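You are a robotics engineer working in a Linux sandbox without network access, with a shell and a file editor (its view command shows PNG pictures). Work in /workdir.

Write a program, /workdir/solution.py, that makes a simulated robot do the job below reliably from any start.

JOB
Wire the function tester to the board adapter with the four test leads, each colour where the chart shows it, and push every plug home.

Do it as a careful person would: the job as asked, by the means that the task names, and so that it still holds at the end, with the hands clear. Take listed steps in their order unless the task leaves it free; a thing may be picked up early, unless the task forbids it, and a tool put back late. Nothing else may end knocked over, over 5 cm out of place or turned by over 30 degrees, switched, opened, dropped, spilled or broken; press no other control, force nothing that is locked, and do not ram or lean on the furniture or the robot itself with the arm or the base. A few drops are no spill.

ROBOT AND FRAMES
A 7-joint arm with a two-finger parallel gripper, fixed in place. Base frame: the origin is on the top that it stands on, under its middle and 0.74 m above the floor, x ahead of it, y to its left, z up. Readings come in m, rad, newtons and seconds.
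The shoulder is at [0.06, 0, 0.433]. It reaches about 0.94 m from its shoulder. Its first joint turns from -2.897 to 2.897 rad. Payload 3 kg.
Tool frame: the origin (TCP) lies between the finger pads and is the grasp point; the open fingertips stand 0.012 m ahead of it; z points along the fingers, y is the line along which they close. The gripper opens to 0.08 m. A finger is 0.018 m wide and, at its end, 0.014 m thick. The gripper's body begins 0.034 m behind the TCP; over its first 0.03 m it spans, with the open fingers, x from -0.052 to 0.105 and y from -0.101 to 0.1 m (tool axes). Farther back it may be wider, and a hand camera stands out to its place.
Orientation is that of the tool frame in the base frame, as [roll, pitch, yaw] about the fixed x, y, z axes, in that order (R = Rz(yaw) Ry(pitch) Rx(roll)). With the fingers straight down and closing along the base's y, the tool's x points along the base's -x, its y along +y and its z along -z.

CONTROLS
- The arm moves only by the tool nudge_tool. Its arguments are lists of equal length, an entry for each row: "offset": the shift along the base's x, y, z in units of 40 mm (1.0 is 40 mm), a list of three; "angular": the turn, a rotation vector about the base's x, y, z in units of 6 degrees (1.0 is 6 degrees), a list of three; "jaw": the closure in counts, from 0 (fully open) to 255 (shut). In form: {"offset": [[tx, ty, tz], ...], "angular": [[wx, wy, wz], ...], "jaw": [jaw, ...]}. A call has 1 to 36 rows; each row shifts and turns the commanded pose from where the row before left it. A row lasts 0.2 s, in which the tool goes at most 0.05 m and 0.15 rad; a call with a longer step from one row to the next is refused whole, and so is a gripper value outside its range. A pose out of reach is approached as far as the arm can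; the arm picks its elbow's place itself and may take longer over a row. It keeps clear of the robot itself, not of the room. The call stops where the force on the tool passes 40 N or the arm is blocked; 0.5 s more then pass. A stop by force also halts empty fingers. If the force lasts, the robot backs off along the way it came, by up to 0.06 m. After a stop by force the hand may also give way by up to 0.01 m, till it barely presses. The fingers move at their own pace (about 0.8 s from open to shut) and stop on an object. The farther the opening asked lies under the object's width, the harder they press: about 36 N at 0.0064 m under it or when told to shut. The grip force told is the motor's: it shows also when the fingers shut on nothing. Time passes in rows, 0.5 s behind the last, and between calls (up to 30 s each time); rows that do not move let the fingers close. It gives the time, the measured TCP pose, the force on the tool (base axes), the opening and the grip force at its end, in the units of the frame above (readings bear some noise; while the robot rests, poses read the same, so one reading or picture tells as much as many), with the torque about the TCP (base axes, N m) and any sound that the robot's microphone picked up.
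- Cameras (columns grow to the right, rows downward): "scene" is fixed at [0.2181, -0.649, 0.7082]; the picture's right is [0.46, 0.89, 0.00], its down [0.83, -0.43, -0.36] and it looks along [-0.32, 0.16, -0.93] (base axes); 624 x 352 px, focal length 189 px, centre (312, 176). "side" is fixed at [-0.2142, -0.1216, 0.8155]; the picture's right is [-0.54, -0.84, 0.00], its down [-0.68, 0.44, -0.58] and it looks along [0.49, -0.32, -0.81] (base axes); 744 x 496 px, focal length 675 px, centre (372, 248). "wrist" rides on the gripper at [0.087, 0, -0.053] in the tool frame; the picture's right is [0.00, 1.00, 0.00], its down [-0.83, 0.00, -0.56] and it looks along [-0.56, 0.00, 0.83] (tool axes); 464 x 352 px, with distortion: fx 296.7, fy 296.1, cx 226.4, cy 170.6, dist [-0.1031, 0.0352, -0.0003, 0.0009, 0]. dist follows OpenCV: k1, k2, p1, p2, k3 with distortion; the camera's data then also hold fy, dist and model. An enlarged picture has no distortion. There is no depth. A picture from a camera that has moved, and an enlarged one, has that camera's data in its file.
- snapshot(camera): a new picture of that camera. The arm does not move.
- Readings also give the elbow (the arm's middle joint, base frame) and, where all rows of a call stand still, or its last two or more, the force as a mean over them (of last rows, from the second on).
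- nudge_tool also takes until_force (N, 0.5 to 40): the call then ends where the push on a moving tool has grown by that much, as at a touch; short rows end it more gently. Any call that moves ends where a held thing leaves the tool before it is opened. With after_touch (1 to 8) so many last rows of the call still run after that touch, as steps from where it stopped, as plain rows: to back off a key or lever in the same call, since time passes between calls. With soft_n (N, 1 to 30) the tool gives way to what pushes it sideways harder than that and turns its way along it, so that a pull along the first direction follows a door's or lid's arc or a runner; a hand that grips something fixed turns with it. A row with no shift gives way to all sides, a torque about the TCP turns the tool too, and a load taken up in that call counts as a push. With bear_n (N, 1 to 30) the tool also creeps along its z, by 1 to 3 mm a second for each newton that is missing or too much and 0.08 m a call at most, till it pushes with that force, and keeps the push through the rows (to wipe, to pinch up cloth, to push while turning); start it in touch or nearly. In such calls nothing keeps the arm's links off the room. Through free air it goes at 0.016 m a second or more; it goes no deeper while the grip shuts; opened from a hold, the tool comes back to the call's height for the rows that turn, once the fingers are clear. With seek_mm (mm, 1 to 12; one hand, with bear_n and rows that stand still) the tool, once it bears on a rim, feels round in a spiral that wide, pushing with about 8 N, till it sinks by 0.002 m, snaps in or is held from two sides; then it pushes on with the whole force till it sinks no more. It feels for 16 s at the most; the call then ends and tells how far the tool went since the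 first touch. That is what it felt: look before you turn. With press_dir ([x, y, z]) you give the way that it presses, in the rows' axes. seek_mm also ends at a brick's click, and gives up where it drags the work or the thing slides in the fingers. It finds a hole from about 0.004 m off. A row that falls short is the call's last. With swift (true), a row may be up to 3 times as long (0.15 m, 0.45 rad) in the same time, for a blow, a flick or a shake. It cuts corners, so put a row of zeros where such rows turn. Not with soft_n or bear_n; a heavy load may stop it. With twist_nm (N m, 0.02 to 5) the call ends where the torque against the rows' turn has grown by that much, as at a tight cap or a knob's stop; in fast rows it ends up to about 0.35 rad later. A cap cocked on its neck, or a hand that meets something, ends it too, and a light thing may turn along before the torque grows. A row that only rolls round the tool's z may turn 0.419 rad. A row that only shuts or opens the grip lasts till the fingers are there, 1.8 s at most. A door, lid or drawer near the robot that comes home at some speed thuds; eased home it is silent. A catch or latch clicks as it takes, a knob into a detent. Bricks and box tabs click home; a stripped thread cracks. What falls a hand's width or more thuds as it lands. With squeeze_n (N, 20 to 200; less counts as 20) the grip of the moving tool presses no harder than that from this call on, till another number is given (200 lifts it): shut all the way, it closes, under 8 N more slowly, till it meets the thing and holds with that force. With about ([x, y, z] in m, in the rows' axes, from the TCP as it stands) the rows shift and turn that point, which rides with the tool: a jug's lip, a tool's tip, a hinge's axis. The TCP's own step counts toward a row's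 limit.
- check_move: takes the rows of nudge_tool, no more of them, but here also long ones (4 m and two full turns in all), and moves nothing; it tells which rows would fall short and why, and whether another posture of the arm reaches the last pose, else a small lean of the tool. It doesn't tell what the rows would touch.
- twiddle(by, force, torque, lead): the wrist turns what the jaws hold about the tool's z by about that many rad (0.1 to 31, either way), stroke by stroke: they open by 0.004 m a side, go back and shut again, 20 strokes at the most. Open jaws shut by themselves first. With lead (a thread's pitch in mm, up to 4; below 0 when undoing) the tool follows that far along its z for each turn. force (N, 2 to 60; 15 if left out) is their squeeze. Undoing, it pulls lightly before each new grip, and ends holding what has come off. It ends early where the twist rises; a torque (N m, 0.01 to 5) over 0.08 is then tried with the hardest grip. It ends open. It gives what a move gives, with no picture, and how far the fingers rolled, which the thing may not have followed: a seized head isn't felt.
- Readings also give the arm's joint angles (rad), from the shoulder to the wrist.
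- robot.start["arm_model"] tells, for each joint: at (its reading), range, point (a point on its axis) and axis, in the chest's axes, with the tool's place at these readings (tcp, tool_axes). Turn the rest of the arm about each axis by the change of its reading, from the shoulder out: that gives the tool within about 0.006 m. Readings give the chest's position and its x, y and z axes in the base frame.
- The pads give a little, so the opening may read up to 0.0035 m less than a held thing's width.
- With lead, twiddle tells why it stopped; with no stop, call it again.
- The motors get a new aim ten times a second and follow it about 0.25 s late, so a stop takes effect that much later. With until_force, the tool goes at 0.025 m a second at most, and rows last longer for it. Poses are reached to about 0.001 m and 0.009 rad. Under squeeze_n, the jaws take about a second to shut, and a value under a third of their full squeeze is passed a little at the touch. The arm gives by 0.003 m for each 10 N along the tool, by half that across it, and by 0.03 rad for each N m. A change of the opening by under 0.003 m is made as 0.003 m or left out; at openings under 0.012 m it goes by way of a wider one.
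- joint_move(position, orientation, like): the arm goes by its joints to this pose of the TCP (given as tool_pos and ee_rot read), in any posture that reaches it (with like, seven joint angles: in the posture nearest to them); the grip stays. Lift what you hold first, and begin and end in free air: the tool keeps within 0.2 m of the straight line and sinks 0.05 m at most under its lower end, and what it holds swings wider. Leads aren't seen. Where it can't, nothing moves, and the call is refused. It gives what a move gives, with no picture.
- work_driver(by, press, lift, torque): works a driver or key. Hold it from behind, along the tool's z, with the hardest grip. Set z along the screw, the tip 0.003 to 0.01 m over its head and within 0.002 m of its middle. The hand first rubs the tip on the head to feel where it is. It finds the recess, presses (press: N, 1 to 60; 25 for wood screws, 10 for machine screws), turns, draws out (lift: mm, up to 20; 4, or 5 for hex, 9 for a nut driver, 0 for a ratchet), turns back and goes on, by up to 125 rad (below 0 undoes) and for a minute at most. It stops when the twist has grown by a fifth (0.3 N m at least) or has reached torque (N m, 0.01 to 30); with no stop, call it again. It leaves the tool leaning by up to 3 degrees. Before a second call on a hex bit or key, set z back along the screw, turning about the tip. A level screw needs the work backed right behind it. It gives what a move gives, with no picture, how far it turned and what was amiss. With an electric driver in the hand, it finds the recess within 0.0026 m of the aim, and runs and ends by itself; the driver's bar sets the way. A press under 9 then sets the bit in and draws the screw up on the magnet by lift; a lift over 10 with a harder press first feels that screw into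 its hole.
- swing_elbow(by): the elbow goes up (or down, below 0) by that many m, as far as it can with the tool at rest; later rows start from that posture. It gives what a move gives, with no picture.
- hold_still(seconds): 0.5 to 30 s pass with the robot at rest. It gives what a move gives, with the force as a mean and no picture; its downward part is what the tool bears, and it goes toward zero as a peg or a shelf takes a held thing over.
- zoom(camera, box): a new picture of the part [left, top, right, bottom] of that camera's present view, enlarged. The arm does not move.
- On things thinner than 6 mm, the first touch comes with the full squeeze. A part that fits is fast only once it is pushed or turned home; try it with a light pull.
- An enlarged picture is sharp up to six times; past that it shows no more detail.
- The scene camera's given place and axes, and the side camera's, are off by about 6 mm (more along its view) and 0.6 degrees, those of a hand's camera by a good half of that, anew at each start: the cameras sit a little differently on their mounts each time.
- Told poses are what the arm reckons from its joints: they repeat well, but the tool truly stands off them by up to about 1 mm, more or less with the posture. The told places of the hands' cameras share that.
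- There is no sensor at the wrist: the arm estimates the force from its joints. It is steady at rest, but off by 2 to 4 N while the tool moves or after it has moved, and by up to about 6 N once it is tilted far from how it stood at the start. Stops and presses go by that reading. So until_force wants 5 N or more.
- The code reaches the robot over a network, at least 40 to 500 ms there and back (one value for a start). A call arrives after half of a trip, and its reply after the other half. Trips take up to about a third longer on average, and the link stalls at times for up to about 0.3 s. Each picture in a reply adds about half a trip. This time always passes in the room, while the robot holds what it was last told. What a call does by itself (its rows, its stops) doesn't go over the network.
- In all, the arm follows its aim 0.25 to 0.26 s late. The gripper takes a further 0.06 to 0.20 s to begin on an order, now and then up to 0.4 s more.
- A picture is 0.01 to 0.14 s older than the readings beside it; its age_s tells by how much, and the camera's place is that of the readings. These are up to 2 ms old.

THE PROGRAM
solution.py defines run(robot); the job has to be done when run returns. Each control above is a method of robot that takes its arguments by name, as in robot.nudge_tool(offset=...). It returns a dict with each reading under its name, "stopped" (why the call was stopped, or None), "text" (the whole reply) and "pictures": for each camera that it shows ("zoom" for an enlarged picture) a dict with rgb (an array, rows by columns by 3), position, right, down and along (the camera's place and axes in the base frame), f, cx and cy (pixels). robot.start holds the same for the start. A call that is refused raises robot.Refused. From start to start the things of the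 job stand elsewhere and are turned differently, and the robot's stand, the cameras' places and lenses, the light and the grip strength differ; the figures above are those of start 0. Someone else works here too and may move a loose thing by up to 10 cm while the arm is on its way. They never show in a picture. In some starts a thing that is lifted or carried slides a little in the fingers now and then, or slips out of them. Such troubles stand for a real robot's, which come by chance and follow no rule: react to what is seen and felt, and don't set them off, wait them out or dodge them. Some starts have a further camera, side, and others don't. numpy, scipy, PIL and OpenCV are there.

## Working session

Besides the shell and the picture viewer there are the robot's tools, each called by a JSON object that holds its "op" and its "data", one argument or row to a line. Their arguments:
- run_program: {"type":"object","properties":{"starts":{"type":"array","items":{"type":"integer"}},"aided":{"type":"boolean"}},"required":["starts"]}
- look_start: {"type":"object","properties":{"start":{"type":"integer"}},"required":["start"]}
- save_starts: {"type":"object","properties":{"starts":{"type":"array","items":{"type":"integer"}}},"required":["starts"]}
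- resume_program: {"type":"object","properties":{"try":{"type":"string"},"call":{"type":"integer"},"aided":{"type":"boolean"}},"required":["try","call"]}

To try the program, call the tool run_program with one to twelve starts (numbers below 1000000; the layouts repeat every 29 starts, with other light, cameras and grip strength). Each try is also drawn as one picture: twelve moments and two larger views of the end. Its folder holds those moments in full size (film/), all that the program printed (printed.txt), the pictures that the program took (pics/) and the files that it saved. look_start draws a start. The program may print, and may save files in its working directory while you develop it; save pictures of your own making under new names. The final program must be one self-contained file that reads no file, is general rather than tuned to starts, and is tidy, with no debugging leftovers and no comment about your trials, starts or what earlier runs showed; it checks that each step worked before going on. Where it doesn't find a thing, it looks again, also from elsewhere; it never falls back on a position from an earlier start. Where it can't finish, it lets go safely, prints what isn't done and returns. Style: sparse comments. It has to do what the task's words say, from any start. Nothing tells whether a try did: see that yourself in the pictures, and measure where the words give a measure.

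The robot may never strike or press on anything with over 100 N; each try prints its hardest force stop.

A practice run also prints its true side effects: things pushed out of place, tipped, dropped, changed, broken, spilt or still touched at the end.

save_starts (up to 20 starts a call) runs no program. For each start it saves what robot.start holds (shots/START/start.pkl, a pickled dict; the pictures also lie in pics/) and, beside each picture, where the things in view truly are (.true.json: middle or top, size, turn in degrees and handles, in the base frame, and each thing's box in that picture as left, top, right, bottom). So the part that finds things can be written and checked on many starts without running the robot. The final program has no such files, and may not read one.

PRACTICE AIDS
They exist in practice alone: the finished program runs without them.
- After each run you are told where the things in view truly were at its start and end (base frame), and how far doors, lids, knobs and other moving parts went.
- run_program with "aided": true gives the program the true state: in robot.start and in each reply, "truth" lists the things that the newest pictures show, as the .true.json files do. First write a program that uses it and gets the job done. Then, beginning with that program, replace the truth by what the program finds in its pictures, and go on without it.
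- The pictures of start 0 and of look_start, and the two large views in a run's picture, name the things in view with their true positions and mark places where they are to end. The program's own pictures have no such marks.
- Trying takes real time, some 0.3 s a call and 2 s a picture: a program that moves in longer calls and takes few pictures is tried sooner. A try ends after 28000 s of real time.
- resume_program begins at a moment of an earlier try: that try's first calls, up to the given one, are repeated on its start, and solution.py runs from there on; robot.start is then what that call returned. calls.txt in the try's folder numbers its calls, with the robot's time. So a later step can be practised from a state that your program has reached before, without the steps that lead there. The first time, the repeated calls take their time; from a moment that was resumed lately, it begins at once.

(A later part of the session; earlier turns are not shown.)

```bash
cd /workdir/dev && cat p1_base.py p2_arm.py && cat t39.py
```

```text
"""Wires the function tester to the board adapter with four test leads, as the chart shows."""
import re
from collections import Counter, namedtuple
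from contextlib import suppress
from dataclasses import dataclass
from functools import lru_cache, partial
from itertools import product

import cv2
import numpy as np
from scipy.ndimage import distance_transform_edt, map_coordinates
from scipy.optimize import least_squares, minimize
from scipy.spatial.transform import Rotation

UP = np.array([0.0, 0.0, 1.0])
COLOURS = ("red", "yellow", "blue", "black")
TINTS = {"red": (2, -1, -1), "yellow": (1, 1, -2), "blue": (-1, 0, 1), "black": (-1, -1, -1)}
SOCKET_NAMES = ("24V", "0V", "PE", "SIG", "MES", "A", "B", "C", "D", "E")

# Sizes of the things, in m. A plug's frame has its origin at the pin's tip and x along the pin.
SOCKET_PITCH, SOCKET_HEIGHT, BOX_SPACING = 0.04, 0.036, 0.27
PIN, BODY_MIDDLE, BODY_END, BOOT_END, PLUG_HALF = 0.014, 0.031, 0.048, 0.059, 0.0065
# A cable from a socket is off the bench up to HANGING before the boxes.
LEAD_LENGTH, BENCH_DEPTH, HANGING = 0.48, 0.35, 0.17

Pose = namedtuple("Pose", "p R")
Block = namedtuple("Block", "centre half axes radius", defaults=(np.eye(3), 0.0))


class GiveUp(Exception):
    pass


class Setback(Exception):
    """A step did not work; the bench is looked at anew."""


def but(items, one):
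    return [item for item in items if item is not one]


def by_cost(option):
    return option[0]


def unit(v):
    return v / np.linalg.norm(v, axis=-1, keepdims=True)


def flat(v):
    return unit(v * [1, 1, 0])


def turn(axis, angle):
    return Rotation.from_rotvec(np.multiply.outer(angle, axis)).as_matrix()


def bearing(angle):
    return np.stack([np.cos(angle), np.sin(angle), np.zeros_like(angle)], -1)


def angle_of(v):
    return np.arctan2(v[..., 1], v[..., 0])


def wrap(angle):
    return (angle + np.pi) % (2 * np.pi) - np.pi


def level(heading):
    return np.stack(np.broadcast_arrays(heading, np.cross(UP, heading), UP), -1)


def hand_axes(heading, tilt):
    """Fingers down and tilted towards the heading, with the camera trailing."""
    return level(heading) @ turn([0, 1, 0], np.pi - tilt)


def shifted(pose, by):
    return Pose(pose.p + by, pose.R)


def seen_from(frame, pose):
    return Pose((pose.p - frame.p) @ frame.R, frame.R.T @ pose.R)


def carried_by(frame, pose):
    return Pose(frame.p + frame.R @ pose.p, frame.R @ pose.R)


def tool_for(plug, held):
    """The tool's pose that puts a plug, which lies so in the tool frame, at the given pose."""
    R = plug.R @ held.R.T
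    return Pose(plug.p - R @ held.p, R)


def distance_to(block, points):
    d = np.abs((points - block.centre) @ block.axes) - block.half
    return np.linalg.norm(np.maximum(d, 0), axis=-1) + np.minimum(d.max(-1), 0) - block.radius


def corners(block):
    signs = np.array(list(product((-1, 1), repeat=3)))
    return block.centre + (signs * np.add(block.half, block.radius)) @ block.axes.T


def plug_block(plug):
    return Block(plug.p - 0.036 * plug.R[:, 0], (0.023, PLUG_HALF, PLUG_HALF), plug.R)


def front_of(plug):
    return plug.p - PIN * plug.R[:, 0]


def boot_of(plug):
    return plug.p - BOOT_END * plug.R[:, 0]


def finger_room(pose, gap, blocks):
    parts = np.array([(side * (gap / 2 + y), z, r) for side in (-1, 1)
                      for y, z, r in ((0.007, 0.004, 0.009), (0.008, -0.008, 0.01), (0.013, -0.021, 0.011))])
    centres = pose.p[..., None, :] + parts[:, :2] @ np.swapaxes(pose.R, -1, -2)[..., 1:, :]
    gaps = [distance_to(block, centres) - parts[:, 2] for block in blocks]
    return np.min(gaps, (0, -1)) if gaps else np.inf


def finger_blocks(pose, gap):
    parts = ((0.007, 0.002, (0.009, 0.007, 0.010)), (0.016, -0.021, (0.011, 0.010, 0.013)))
    return [Block(pose.p + pose.R @ [0, side * (gap / 2 + y), z], half, pose.R)
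            for side in (-1, 1) for y, z, half in parts]


# ---------------------------------------------------------------- arm

STAND = [
    Block((-0.025, 0.035, 0.085), (0.175, 0.165, 0.015)),
    Block((0.015, 0.0, 0.135), (0.085, 0.06, 0.01), radius=0.035),
    Block((0.06, 0.0, 0.25), (0.0, 0.0, 0.2), radius=0.068),
    Block((0.0, 0.0, 0.0), (0.02, 0.02, 0.0), radius=0.085),
]

# Spheres (x, y, z, radius) that fill the hand, in the tool frame.
HAND = np.array(
    [(side * x, y * span, z, r) for side in (-1, 1) for y in np.linspace(-1, 1, 9)
     for x, span, z, r in ((0.010, 0.091, -0.044, 0.010), (0.015, 0.086, -0.088, 0.016))]
    + [(-0.045, y, z, 0.009) for y in (-0.01, 0.01) for z in (-0.051, -0.072)]
    + [(x, -0.065, -0.125, 0.023) for x in (-0.018, 0.018)]
    + [(0.093, 0, -0.063, 0.02), (0.055, 0, -0.082, 0.01), (0, 0.08, -0.112, 0.022),
       (0, 0, -0.14, 0.048), (0, 0, -0.2, 0.052), (0, 0, -0.25, 0.05)])


class Arm:
    """Kinematics, clearance and motion."""

    def __init__(self, robot):
        self.robot = robot
        model, chest = robot.start["arm_model"], np.array(robot.start["chest position"])
        self.zero = np.array(model["at"])
        self.low, self.high = np.array(model["range"]).T
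        self.pivots, self.axes = np.array(model["point"]) + chest, unit(np.array(model["axis"]))
        self.tool = Pose(np.array(model["tcp"]) + chest,
                         Rotation.from_matrix(np.array(model["tool_axes"]).T).as_matrix())
        self.rng = np.random.default_rng(0)
        self.obstacles = list(STAND)
        self.jaw, self.heard = 0, set()
        self.note(robot.start)

    def note(self, reply, aim=None):
        self.reply = reply
        self.pose = Pose(np.array(reply["tool_pos"]), Rotation.from_euler("xyz", reply["ee_rot"]).as_matrix())
        self.q, self.gap = np.array(reply["joint angles"]), reply["finger_gap"]
        self.heard.update(re.findall("snap|pop", "".join(re.findall("heard:.*", reply.get("text", "")))))
        kept = aim is not None and not reply["stopped"] and self.near(aim, 0.025, 0.1)
        self.aim = aim if kept else self.pose
        return kept and self.near(aim, 0.004, 0.03)

    def near(self, pose, metres, radians):
        return (np.linalg.norm(pose.p - self.pose.p) < metres
                and Rotation.from_matrix(pose.R @ self.pose.R.T).magnitude() < radians)

    def forward(self, q):
        q = np.atleast_2d(q) - self.zero
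        R, t, pivots, axes = np.tile(np.eye(3), (len(q), 1, 1)), np.zeros((len(q), 3)), [], []
        for pivot, axis, angle in zip(self.pivots, self.axes, q.T):
            pivots.append(R @ pivot + t)
            axes.append(R @ axis)
            R = R @ turn(axis, angle)
            t = pivots[-1] - R @ pivot
        return Pose(R @ self.tool.p + t, R @ self.tool.R), np.stack(pivots, 1), np.stack(axes, 1)

    def inverse(self, pose, seeds, metres_per_radian=0.3, tolerance=2e-4):
        q, solved = np.atleast_2d(seeds), [np.empty((0, 7))]
        for _ in range(30):
            tool, pivots, axes = self.forward(q)
            twist = Rotation.from_matrix(pose.R @ tool.R.transpose(0, 2, 1)).as_rotvec()
            error = np.c_[pose.p - tool.p, metres_per_radian * twist]
            J = np.concatenate([np.cross(axes, tool.p[:, None] - pivots), metres_per_radian * axes], 2)
            step = (J @ np.linalg.solve(J.transpose(0, 2, 1) @ J + 1e-4 * np.eye(6), error[..., None]))[..., 0]
            done = np.abs(error).max(1) < tolerance
            solved.append(q[done])
            q = np.clip(q + step / np.maximum(1, 2 * np.abs(step).max(1, keepdims=True)), self.low, self.high)[~done]
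            if not len(q):
                break
        return np.concatenate(solved)

    def room_for(self, centres, radii, extra=()):
        gaps = [centres[..., 2]] + [distance_to(block, centres) for block in (*self.obstacles, *extra)]
        return (np.min(gaps, 0) - radii).min(-1)

    def hand_room(self, pose, extra=()):
        centres = pose.p[..., None, :] + HAND[:, :3] @ np.swapaxes(pose.R, -1, -2)
        return self.room_for(centres, HAND[:, 3], extra)

    def link_room(self, pivots, axes):
        elbow, wrist, forearm = pivots[:, 3], pivots[:, 4], axes[:, 4]
        centres = np.stack([wrist + d * axes[:, 5] for d in (-0.05, 0.05)]
                           + [wrist - d * forearm for d in (0.1, 0.2, 0.3)]
                           + [elbow + d * axes[:, 3] for d in (-0.05, 0.05)], 1)
        shoulder = np.stack([pivots[:, 1] + d * axes[:, 1] for d in (-0.06, 0.06)], 1)
        to_shoulder = np.linalg.norm(centres[:, :, None] - shoulder[:, None], axis=-1).min((1, 2)) - 0.125
        return np.minimum(self.room_for(centres, 0.062), to_shoulder)

    def postures(self, pose, seeds):
        """Clear postures that reach the pose, and how awkward each is."""
        seeds = seeds[self.rng.integers(len(seeds), size=120)] + self.rng.normal(0, 0.3, (120, 7))
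        q = self.inverse(pose, np.r_[self.q[None], seeds, self.rng.uniform(self.low, self.high, (80, 7))])
        if not len(q):
            return q, np.empty(0)
        _, pivots, axes = self.forward(q)
        room, slack = self.link_room(pivots, axes), np.minimum(q - self.low, self.high - q).min(1)
        cost = (np.maximum(0, 1 - room / 0.05) ** 2 * 2 + np.maximum(0, 1 - slack / 0.4) ** 2 * 2
                + 4 * (pivots[:, 3, 2].max() - pivots[:, 3, 2]) + 0.4 * np.maximum(0, np.abs(q[:, 4]) - 1.3) ** 2
                + 0.3 * np.maximum(0, np.abs(q[:, 2]) - 1.0) ** 2)
        usable = (room > 0.005) & (slack > 0.05)
        return q[usable], cost[usable]

    def route(self, poses, holding=False):
        """The easiest unbroken chain of postures through the poses, and its cost."""
        last, total, layers = self.q[None], np.zeros(1), []
        for pose in poses:
            q, cost = self.postures(pose, last)
            if not len(q):
                return None, np.inf
            step = np.linalg.norm(q[:, None] - last, axis=2)
            edges = total + (np.where(step < 1.3, step ** 2, np.inf) if layers or holding else 0.15 * step)
            keep = np.isfinite(edges.min(1))
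            if not keep.any():
                return None, np.inf
            layers.append((q[keep], edges.argmin(1)[keep]))
            last, total = q[keep], (edges.min(1) + cost)[keep]
        chain, index = [], total.argmin()
        for q, previous in layers[::-1]:
            chain.insert(0, q[index])
            index = previous[index]
        return chain, total.min()

    def clear_between(self, a, b, stray=0.15):
        steps = np.linspace(0, 1, 8 + int(10 * np.abs(b - a).max()))[:, None]
        tool, pivots, axes = self.forward(a + steps * (b - a))
        tips = self.room_for(tool.p[:, None] + tool.R[:, :, 1][:, None] * [[-0.5], [0.5]] * self.gap, 0.025)
        for room, wanted in ((self.hand_room(tool), 0.025), (self.link_room(pivots, axes), 0.025), (tips, 0.04)):
            if room.min() < min(wanted, room[0], room[-1]) - 0.004:
                return False
        line = tool.p[0] + steps * (tool.p[-1] - tool.p[0])
        return np.linalg.norm(tool.p - line, axis=1).max() < stray

    def to_posture(self, q):
        tool = self.forward(q)[0]
        pose = Pose(tool.p[0], tool.R[0])
        try:
            reply = self.robot.joint_move(position=pose.p.tolist(), like=q.tolist(),
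                                          orientation=Rotation.from_matrix(pose.R).as_euler("xyz").tolist())
        except self.robot.Refused:
            return False
        return self.note(reply, pose)

    def raised(self, q, by):
        tool = self.forward(q)[0]
        outwards = flat(tool.p[0] - self.pivots[0])
        return list(self.inverse(Pose(tool.p[0] + by * (UP + 0.4 * outwards), tool.R[0]), q, 0.02, 0.01))

    def reach(self, goal):
        """Takes the empty hand to a posture, by a higher way where the direct one is not clear or refused."""
        for attempt in range(3):
            ways = [[]]
            for by in (0.06, 0.13, 0.22):
                first, second = self.raised(self.q, by), self.raised(goal, by)
                ways += [second, first, first + second]
                if first and second:
                    ways += [first + [via] + second for via in self.raised((first[0] + second[0]) / 2, by)]
            chains = ([self.q, *way, goal] for way in ways)
            chain = next((c for c in chains if all(map(self.clear_between, c, c[1:]))), None)
            if chain is None:
                higher = shifted(self.pose, 0.06 * UP)
                if self.pose.p[2] < 0.16 and self.hand_room(higher) > 0.015 and self.slide(higher):
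                    continue
                return False
            steps = [a + t * (b - a) for a, b in zip(chain, chain[1:]) for t in np.linspace(0, 1, 2 + 2 * attempt)[1:]]
            if all(self.to_posture(q) for q in steps):
                return True
        return False

    def travel(self, options):
        """Goes to the first of these poses that is easily reached, else to the least awkward."""
        awkward = []
        for pose in options:
            if self.hand_room(pose) < 0.015:
                continue
            chain, cost = self.route([pose])
            if cost < 1.5 and self.reach(chain[0]):
                return True
            if chain:
                awkward.append((cost, chain[0]))
        return any(self.reach(q) for _, q in sorted(awkward, key=by_cost)[:4])

    def rows(self, pose, step):
        shift, twist = pose.p - self.aim.p, Rotation.from_matrix(pose.R @ self.aim.R.T).as_rotvec()
        count = int(np.clip(np.ceil(max(np.linalg.norm(shift) / step, np.linalg.norm(twist) / 0.08)), 1, 36))
        return dict(offset=[(shift / count / 0.04).tolist()] * count, jaw=[self.jaw] * count,
                    angular=[(twist / count / np.radians(6)).tolist()] * count)

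    def can_slide(self, pose):
        return "fall short" not in self.robot.check_move(**self.rows(pose, 0.02))["text"]

    def slide(self, pose, step=0.015, **guards):
        """A straight move of the tool."""
        return self.note(self.robot.nudge_tool(**self.rows(pose, step), **guards), pose)

    def set_gap(self, gap):
        self.jaw = int(round(255 * (1 - gap / 0.08)))
        self.note(self.robot.nudge_tool(offset=[[0, 0, 0]], angular=[[0, 0, 0]], jaw=[self.jaw]), self.aim)

    def feel(self, **manner):
        self.note(self.robot.nudge_tool(offset=[[0, 0, 0]] * 5, angular=[[0, 0, 0]] * 5, jaw=[self.jaw] * 5, **manner))

    def settle(self):
        self.note(self.robot.hold_still(seconds=0.5), self.aim)


exec(open('/workdir/dev/h.py').read())
import glob,re
def needed(plug,goal,P):
    a,b=angle_of(plug.p-P),angle_of(goal.p-P)
    return wrap(angle_of(goal.R[:,0])-b)+wrap(b-a)-wrap(angle_of(plug.R[:,0])-a)
def one(run):
    j,d=load(run); j.plan_sockets(); T=open(f'../runs/{run}/trace.txt').read()
    out=[];tot=0
    for blk in T.split('MAP ')[1:]:
        n=int(blk.split()[0]); m=re.search(r'> connect \((\d)',blk)
        E=[e for e in d['log'] if e['n']==n and 'take' in e['stack']]
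        if not m or not E: continue
        s=int(m.group(1)); c,g=E[0]['args'][:2]; g=Pose(*g); tot+=1
        goal=j.plug_at(s); swing=wrap(angle_of(goal.R[:,0])-angle_of(g.R[:,0]))
        if abs(swing)<0.7: continue
        b,loose=at_map(j,d,n); sp=b.spots(c); P=sp.mean(0)
        others=[boot_of(p) for p in loose[c]+j.anchors(c) if np.linalg.norm(p.p-g.p)>.03]
        w=needed(g,goal,P); w2=needed(g,goal,others[0]-.05*j.inward) if others else np.nan
        poses=taking(Grasp(g,0,nominal_grip(LOW_GRIP),.024,0,0,0))
        j.arm.q=np.array(eval(re.search(r'> connect .*(\[[^\]]*\])\)',blk).group(1)))
        costs=[j.arm.route(poses+way)[1] for way in j.ways(poses[-1],j.show_poses[s])]
        sw=wrap(angle_of(j.show_poses[s].R[:,1])-angle_of(poses[-1].R[:,1]))
        right=int(abs(w-sw)>np.pi)
        flag='WRONG' if len(costs)==2 and np.argmin(costs)!=right else ''
        if flag or abs(w-w2)>1 or abs(w)>2: out.append(f'{run[1:]} map{n} s{s} anch{len(j.anchors(c))} swing {sw:.2f} need {w:.2f} / {w2:.2f} costs {np.round(costs,1)} {flag}')
    return tot,out
from multiprocessing import Pool
R=[r[8:] for r in sorted(glob.glob('../runs/029_*')+glob.glob('../runs/024_*'))]
with Pool(6) as p: res=p.map(one,R)
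print(sum(r[0] for r in res)); print('\n'.join(l for r in res for l in r[1]))
```

```bash
cd /workdir/dev && cat p5_job.py
```

```text
# ---------------------------------------------------------------- the job

# A plug is gripped this far behind its tip, with the hand tilted and the TCP at one of two heights.
GRIP_AT, GRIP_TILT, LOW_GRIP, HIGH_GRIP = 0.037, 0.3, 0.0163, 0.0187
GRIP_GAP, TIGHT_GAP, CABLE_GRIP = 0.024, 0.018, 0.0132
PATIENCE, UNPLUGGING_COST = 50, 6
GRIP_ZONE = patch(range(-46, -24, 2), (-2, 2))
BETWEEN_FINGERS = patch(range(-50, -23, 2), range(-10, 11, 2))
UNDER_FINGERS = patch(range(-46, -23, 2), (*range(-28, -11, 2), *range(12, 29, 2)))
BEFORE_GRIP, BEHIND_GRIP = patch(range(-46, 3, 2), (-2, 2)), patch(range(-100, -47, 2), range(-8, 9, 4))
WAY_FORWARD = patch(range(-8, 33, 2), range(-12, 13, 4))
AROUND_CABLE = patch(range(-13, 14, 2), range(-25, 26, 2))
PULLS = np.concatenate([reach * bearing(np.arange(16) * np.pi / 8) for reach in (0.03, 0.05, 0.075, 0.1, 0.14, 0.2)])

# The fingers come down `landing` before the grip and slide to it; they draw the plug forward by `draw` before lifting.
Grasp = namedtuple("Grasp", "plug skew held gap landing draw risk")
Drag = namedtuple("Drag", "cost grip shift lift posture")


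@dataclass(eq=False)
class Stage:
    """How a lead lies now or later: its open sockets, points on its cable and the moves that may follow."""
    colour: str
    sockets: list
    cable: np.ndarray
    moves: list


@dataclass(eq=False)
class Move:
    plug: Pose
    socket: int
    cost: float
    after: Stage


def grip_of(plug):
    return plug.p - GRIP_AT * plug.R[..., 0]


def nearness(cable, points):
    """1 where a cable passes a point, falling to 0 well away from it."""
    gaps = np.linalg.norm((cable - points[..., None, :])[..., :2], axis=-1)
    return np.clip((0.06 - gaps.min(-1, initial=1)) / 0.04, 0, 1)


def nominal_grip(height):
    R = turn([0, 1, 0], np.pi - GRIP_TILT).T
    return Pose(R @ [GRIP_AT, 0, PLUG_HALF - height], R)


def swivelled(plug, angle):
    R = turn(UP, angle) @ plug.R
    return Pose(grip_of(plug) + GRIP_AT * R[..., 0], R)


def taking(grasp):
    """The tool's poses above the plug, landed, on the plug, out from under a cable, and up."""
    pick, ahead = tool_for(swivelled(grasp.plug, grasp.skew), grasp.held), grasp.plug.R[:, 0]
    return [shifted(pick, by) for by in (0.075 * UP, grasp.landing * ahead, 0,
                                         grasp.draw * ahead + 0.008 * UP, grasp.draw * ahead + 0.065 * UP)]


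class Job:
    def __init__(self, robot):
        self.robot, self.arm = robot, Arm(robot)
        self.wrist = robot.start["pictures"]["wrist"]
        view, tool = View(self.wrist), self.arm.pose
        self.mount = Pose((view.eye - tool.p) @ tool.R, tool.R.T @ view.axes)
        self.fix = np.zeros(6)
        self.wiring, self.depths, self.holding = {}, {}, None
        self.open, self.unchecked, self.unpressed, self.parked = set(), set(), set(), set()
        self.failed, self.tried, self.presses, self.cleared = [], Counter(), Counter(), Counter()

    def picture(self, target, half_width):
        """An enlarged hand-camera picture of the space round a point."""
        self.arm.settle()
        tool = self.arm.pose
        local = ((target - tool.p) @ tool.R - self.mount.p) @ self.mount.R
        size = np.array(self.wrist["rgb"].shape[1::-1])
        half = size / 2 * min(1, half_width * self.wrist["f"] / local[2] / (size[0] / 2))
        middle = np.clip([self.wrist["cx"], self.wrist["cy"]] + self.wrist["f"] * local[:2] / local[2],
                         half, size - half)
        box = np.round(np.r_[middle - half, middle + half]).astype(int).tolist()
        return View(self.robot.zoom(camera="wrist", box=box)["pictures"]["zoom"], self.fix)

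    def viewpoint(self, target, distance, heading, slant, lean=0.0):
        """The tool's pose that shows the target above the fingers, seen aslant from behind the heading."""
        axes = turn(heading, lean) @ hand_axes(heading, slant - 0.46)
        sight = turn(heading, lean) @ (np.sin(slant) * heading - np.cos(slant) * UP)
        return Pose(target - distance * sight - axes @ self.mount.p, axes)

    def look(self, target, distance, heading, slant, half_width, swings=(0, 0.5, -0.5)):
        away = np.sign(np.cross(heading, UP) @ (target - self.arm.pivots[0]))
        options = [self.viewpoint(target, distance, turn(UP, swing) @ heading, slant + more, away * lean)
                   for lean, more in ((0, 0), (0.2, 0), (0.4, 0.1), (0.6, 0.2)) for swing in swings]
        return self.picture(target, half_width) if self.arm.travel(options) else None

    def board_sightings(self):
        """Places where the circuit board may be: first from the start's pictures, then looking round."""
        pictures = self.robot.start["pictures"]
        for step in range(7):
            boards = [board for picture in pictures.values() for board in find_boards(View(picture))]
            yield from sorted(boards, key=by_cost)[:2]
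            spot = np.array([*self.arm.pose.p[:2], 0.42])
            self.arm.travel([Pose(spot, hand_axes(bearing(step * np.pi / 3), 0))])
            self.arm.settle()
            pictures = {name: self.robot.snapshot(camera=name)["pictures"][name] for name in pictures}

    def find_boxes(self):
        for _, centre, _ in self.board_sightings():
            heading = flat(centre - self.arm.pose.p)
            view = self.look(centre, 0.45, heading, 0.1, 0.4, swings=(0, 0.8, -0.8, 1.6, -1.6, 2.4, -2.4))
            boards = find_boards(view) if view else []
            if not boards:
                continue
            _, centre, axis = min(boards, key=by_cost)
            inward = back_of(view, centre, axis)
            if inward is None:
                continue
            adapter = centre * [1, 1, 0] - 0.04 * inward + SOCKET_HEIGHT * UP
            if self.measure_sockets([adapter - BOX_SPACING * np.cross(inward, UP), adapter], inward):
                return
            self.arm.obstacles = list(STAND)
        raise GiveUp("the tester and the adapter were not found")

    def place_boxes(self, middles, inward):
        self.inward, self.along = inward, np.cross(inward, UP)
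        self.origin = np.mean(middles, axis=0) * [1, 1, 0]
        axes = np.stack([self.along, inward, UP], 1)
        tester, adapter = (middle * [1, 1, 0] for middle in middles)
        self.boxes = [Block(tester + axes @ [0, 0.05, 0.035], (0.113, 0.05, 0.035), axes),
                      Block(adapter + axes @ [0, 0.05, 0.035], (0.108, 0.05, 0.035), axes),
                      Block(adapter + axes @ [0, 0.05, 0.075], (0.063, 0.043, 0.006), axes),
                      Block(adapter + axes @ [0, 0.05, 0.08], (0.08, 0.014, 0.01), axes),
                      Block(adapter + axes @ [0, 0.065, 0.1], (0.05, 0.02, 0.02), axes)]
        chart = Block(self.origin + axes @ [0, 0.25, 0.1], (0.28, 0.09, 0.16), turn(self.along, -0.33) @ axes)
        walls = [Block(self.origin + axes @ [0, 0.46, 0.5], (1.5, 0.1, 1.0), axes),
                 Block(self.origin + axes @ [0.7, 0, 0.5], (0.1, 1.5, 1.0), axes)]
        self.arm.obstacles = [*STAND, *self.boxes, chart, *walls]

    def measure_sockets(self, middles, inward):
        self.place_boxes(middles, inward)
        sightings = []
        for box in (1, 0):
            seen = 0
            for distance, slant, swing, lean in ((0.3, 0.85, 0, 0), (0.26, 1.15, 0, 0), (0.25, 0.95, 0.5, 0),
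                                                 (0.25, 0.95, -0.5, 0), (0.25, 0.9, 0, 0.35), (0.25, 0.9, 0, -0.35),
                                                 (0.33, 1.0, 0.25, 0), (0.33, 1.0, -0.25, 0)):
                pose = self.viewpoint(middles[box], distance, turn(UP, swing) @ inward, slant, lean)
                if seen >= 5 or not self.arm.travel([pose]):
                    continue
                view = self.picture(middles[box], 0.13)
                pixels = find_sockets(view, middles[box], inward, light=box == 0)
                if pixels is not None:
                    seen += 1
                    sightings.append((view.picture, box, pixels))
                    points = view.onto(pixels, SOCKET_HEIGHT * UP)
                    middles[box], inward = points.mean(0), np.cross(UP, flat(points[-1] - points[0]))
            if seen < 2:
                return False
        rows, self.fix, misfit = adjust(sightings, [[*middle[:2], angle_of(inward), middle[2]] for middle in middles])
        self.sockets = np.concatenate([socket_row(*row) for row in rows])
        self.place_boxes([self.sockets[2], self.sockets[7]], np.cross(UP, flat(self.sockets[9] - self.sockets[0])))
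        self.entries = np.repeat(bearing(rows[:, 2]), 5, axis=0)
        return misfit < 0.0008
```

```bash
cd /workdir/dev && sed -n 255,378p p6_wire.py
```

```text
        for _ in range(3):
            routes = [(*self.arm.route([*way, *onward], holding=True), way) for way in self.ways(self.arm.pose, goal)]
            chain, _, way = min(routes, key=lambda route: route[1], default=(None, 0, ()))
            if chain:
                for q in chain[:len(way)]:
                    self.check_hold(self.arm.to_posture(q))
                return
        raise Setback("no way was found for the plug")

    def in_hand(self, colour, held):
        """How the plug really lies between the fingers."""
        expected = carried_by(self.arm.pose, held)
        # A twisted cable may stand its plug on edge, and the fingers then hold it by its edges.
        roll = np.interp(self.arm.gap, (0.0128, 0.0162, 0.0173), (0, 0.45, np.pi / 4))
        plug, match = self.sight_plug(colour, expected, (0.003, 0.001, 0.003, 0, 0.1, 0), 0.04, roll)
        self.check_hold()
        slid = seen_from(expected, plug)
        if match < 0.75 or abs(slid.R[2, 0]) > 0.3 or np.linalg.norm(slid.p) > 0.016:
            raise Setback("the plug has slid too far in the fingers")
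        return carried_by(held, Pose(slid.p * [1, 0, 1], slid.R))

    def depth_in(self, socket, plug):
        return (plug.p - self.sockets[socket]) @ self.entries[socket]

    def advance(self, socket, held, depth, step, **guards):
        """Moves along the socket's axis till the pin is that deep; gives the depth that it reached."""
        arm = self.arm
        rest = depth - self.depth_in(socket, carried_by(arm.aim, held))
        arm.slide(shifted(arm.aim, rest * self.entries[socket]), step, **guards)
        self.check_hold()
        return self.depth_in(socket, carried_by(arm.pose, held))

    def enter(self, socket, held):
        """Gets the pin into the socket, feeling for it if the pin meets the rim."""
        arm, before = self.arm, self.insertion(socket, held)[1]
        self.check_hold(arm.can_slide(before) and arm.slide(before, 0.005, until_force=10))
        self.advance(socket, held, -0.005, 0.004, until_force=8)
        depth = self.advance(socket, held, 0.01, 0.0012, until_force=7)
        if depth < 0.0035:
            self.advance(socket, held, depth - 0.003, 0.002)
            arm.feel(bear_n=20, seek_mm=5, press_dir=self.entries[socket].tolist())
        if self.depth_in(socket, carried_by(arm.pose, held)) > 0.0035:
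            self.push_home(socket, held, (23, 32))
        self.check_hold()
        depth, *aside = seen_from(self.plug_at(socket, 0), carried_by(arm.pose, held)).p
        if "snap" not in arm.heard and (depth < 0.0055 or np.hypot(*aside) > 0.006):
            self.advance(socket, held, -0.015, 0.004)
            raise Setback("the pin did not find the socket")

    def push_home(self, socket, held, forces):
        for force in forces:
            if "snap" not in self.arm.heard:
                pushing = -np.dot(self.arm.reply["wrist_force"], self.entries[socket])
                self.advance(socket, held, PIN + 0.018, 0.001, until_force=float(np.clip(force - pushing, 5, force)))

    def connect(self, socket, grasp, posture):
        colour = self.wiring[socket]
        self.failed.append(grasp.plug.p)
        self.take(colour, grasp, posture)
        self.carry(self.show_poses[socket], self.insertion(socket, grasp.held)[:1])
        held = self.in_hand(colour, grasp.held)
        self.tried[socket] += 1
        # A picture may mislead the same way each time.
        if self.tried[socket] % 3 == 0:
            held = grasp.held
        above, *onward = self.insertion(socket, held)
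        if min(self.room(pose, 0.013, self.seated()) for pose in onward) < -0.002:
            raise Setback("the hand has no room at the socket")
        self.carry(above, onward)
        self.arm.heard.discard("snap")
        self.enter(socket, held)
        self.holding, self.failed, self.depths[socket], self.presses[socket] = None, [], PIN, 0
        self.open.remove(socket)
        self.parked.discard(socket)
        self.unchecked.add(socket // 5)
        if not self.open:
            self.unchecked, self.unpressed = {0, 1}, set(self.wiring)
        elif "snap" in self.arm.heard:
            self.unchecked.clear()

    def is_home(self, socket):
        return socket not in self.open and self.depths[socket] > PIN - 0.002

    def grip_in(self, socket):
        """The tool's pose on a plug that is in its socket, or None where the hand has no room."""
        pose = tool_for(self.plug_at(socket, min(PIN, self.depths[socket]), self.rolls[socket]), nominal_grip(LOW_GRIP))
        return pose if self.room(pose, 0.02, self.seated(without=socket)) > -0.001 else None

    def regrip(self, socket):
        arm, pose = self.arm, self.grip_in(socket)
        home = self.insertion(socket, nominal_grip(LOW_GRIP))[2]
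        routes = (arm.route([shifted(pose, 0.06 * UP), pose, home]) for _ in range(5))
        arm.set_gap(0.02)
        if not any(chain and arm.reach(chain[0]) for chain, _ in routes):
            raise Setback("the plug was not reached")
        try:
            self.shut_on_plug(pose)
        finally:
            if arm.gap < 0.006:
                self.open.add(socket)
                del self.depths[socket]

    def press(self, socket):
        """Pushes a plug as far as it goes; takes out one that stays short, as a cable may be pinched behind it."""
        self.unpressed.remove(socket)
        self.presses[socket] = 0 if self.is_home(socket) else self.presses[socket] + 1
        if all(other // 5 != socket // 5 for other in self.unpressed):
            self.unchecked.add(socket // 5)
        jammed = self.presses[socket] > 2 and self.can_unplug(socket)
        spot = jammed and self.parking_place(self.survey()[0], socket, self.sockets[socket])
        if spot:
            self.unplug(socket, spot, self.wiring[socket])
        elif self.grip_in(socket):
            self.regrip(socket)
            self.arm.heard.discard("snap")
            self.push_home(socket, nominal_grip(LOW_GRIP), (18,) if self.is_home(socket) else (23, 32))

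    def unplug(self, socket, spot, freed):
        """Draws a plug out again, to lie at the spot till the lead of the freed colour is in."""
        held = nominal_grip(LOW_GRIP)
        self.failed.append(self.sockets[socket])
        self.regrip(socket)
        self.unchecked.add(socket // 5)
        if self.advance(socket, held, -0.012, 0.002) > -0.005:
```

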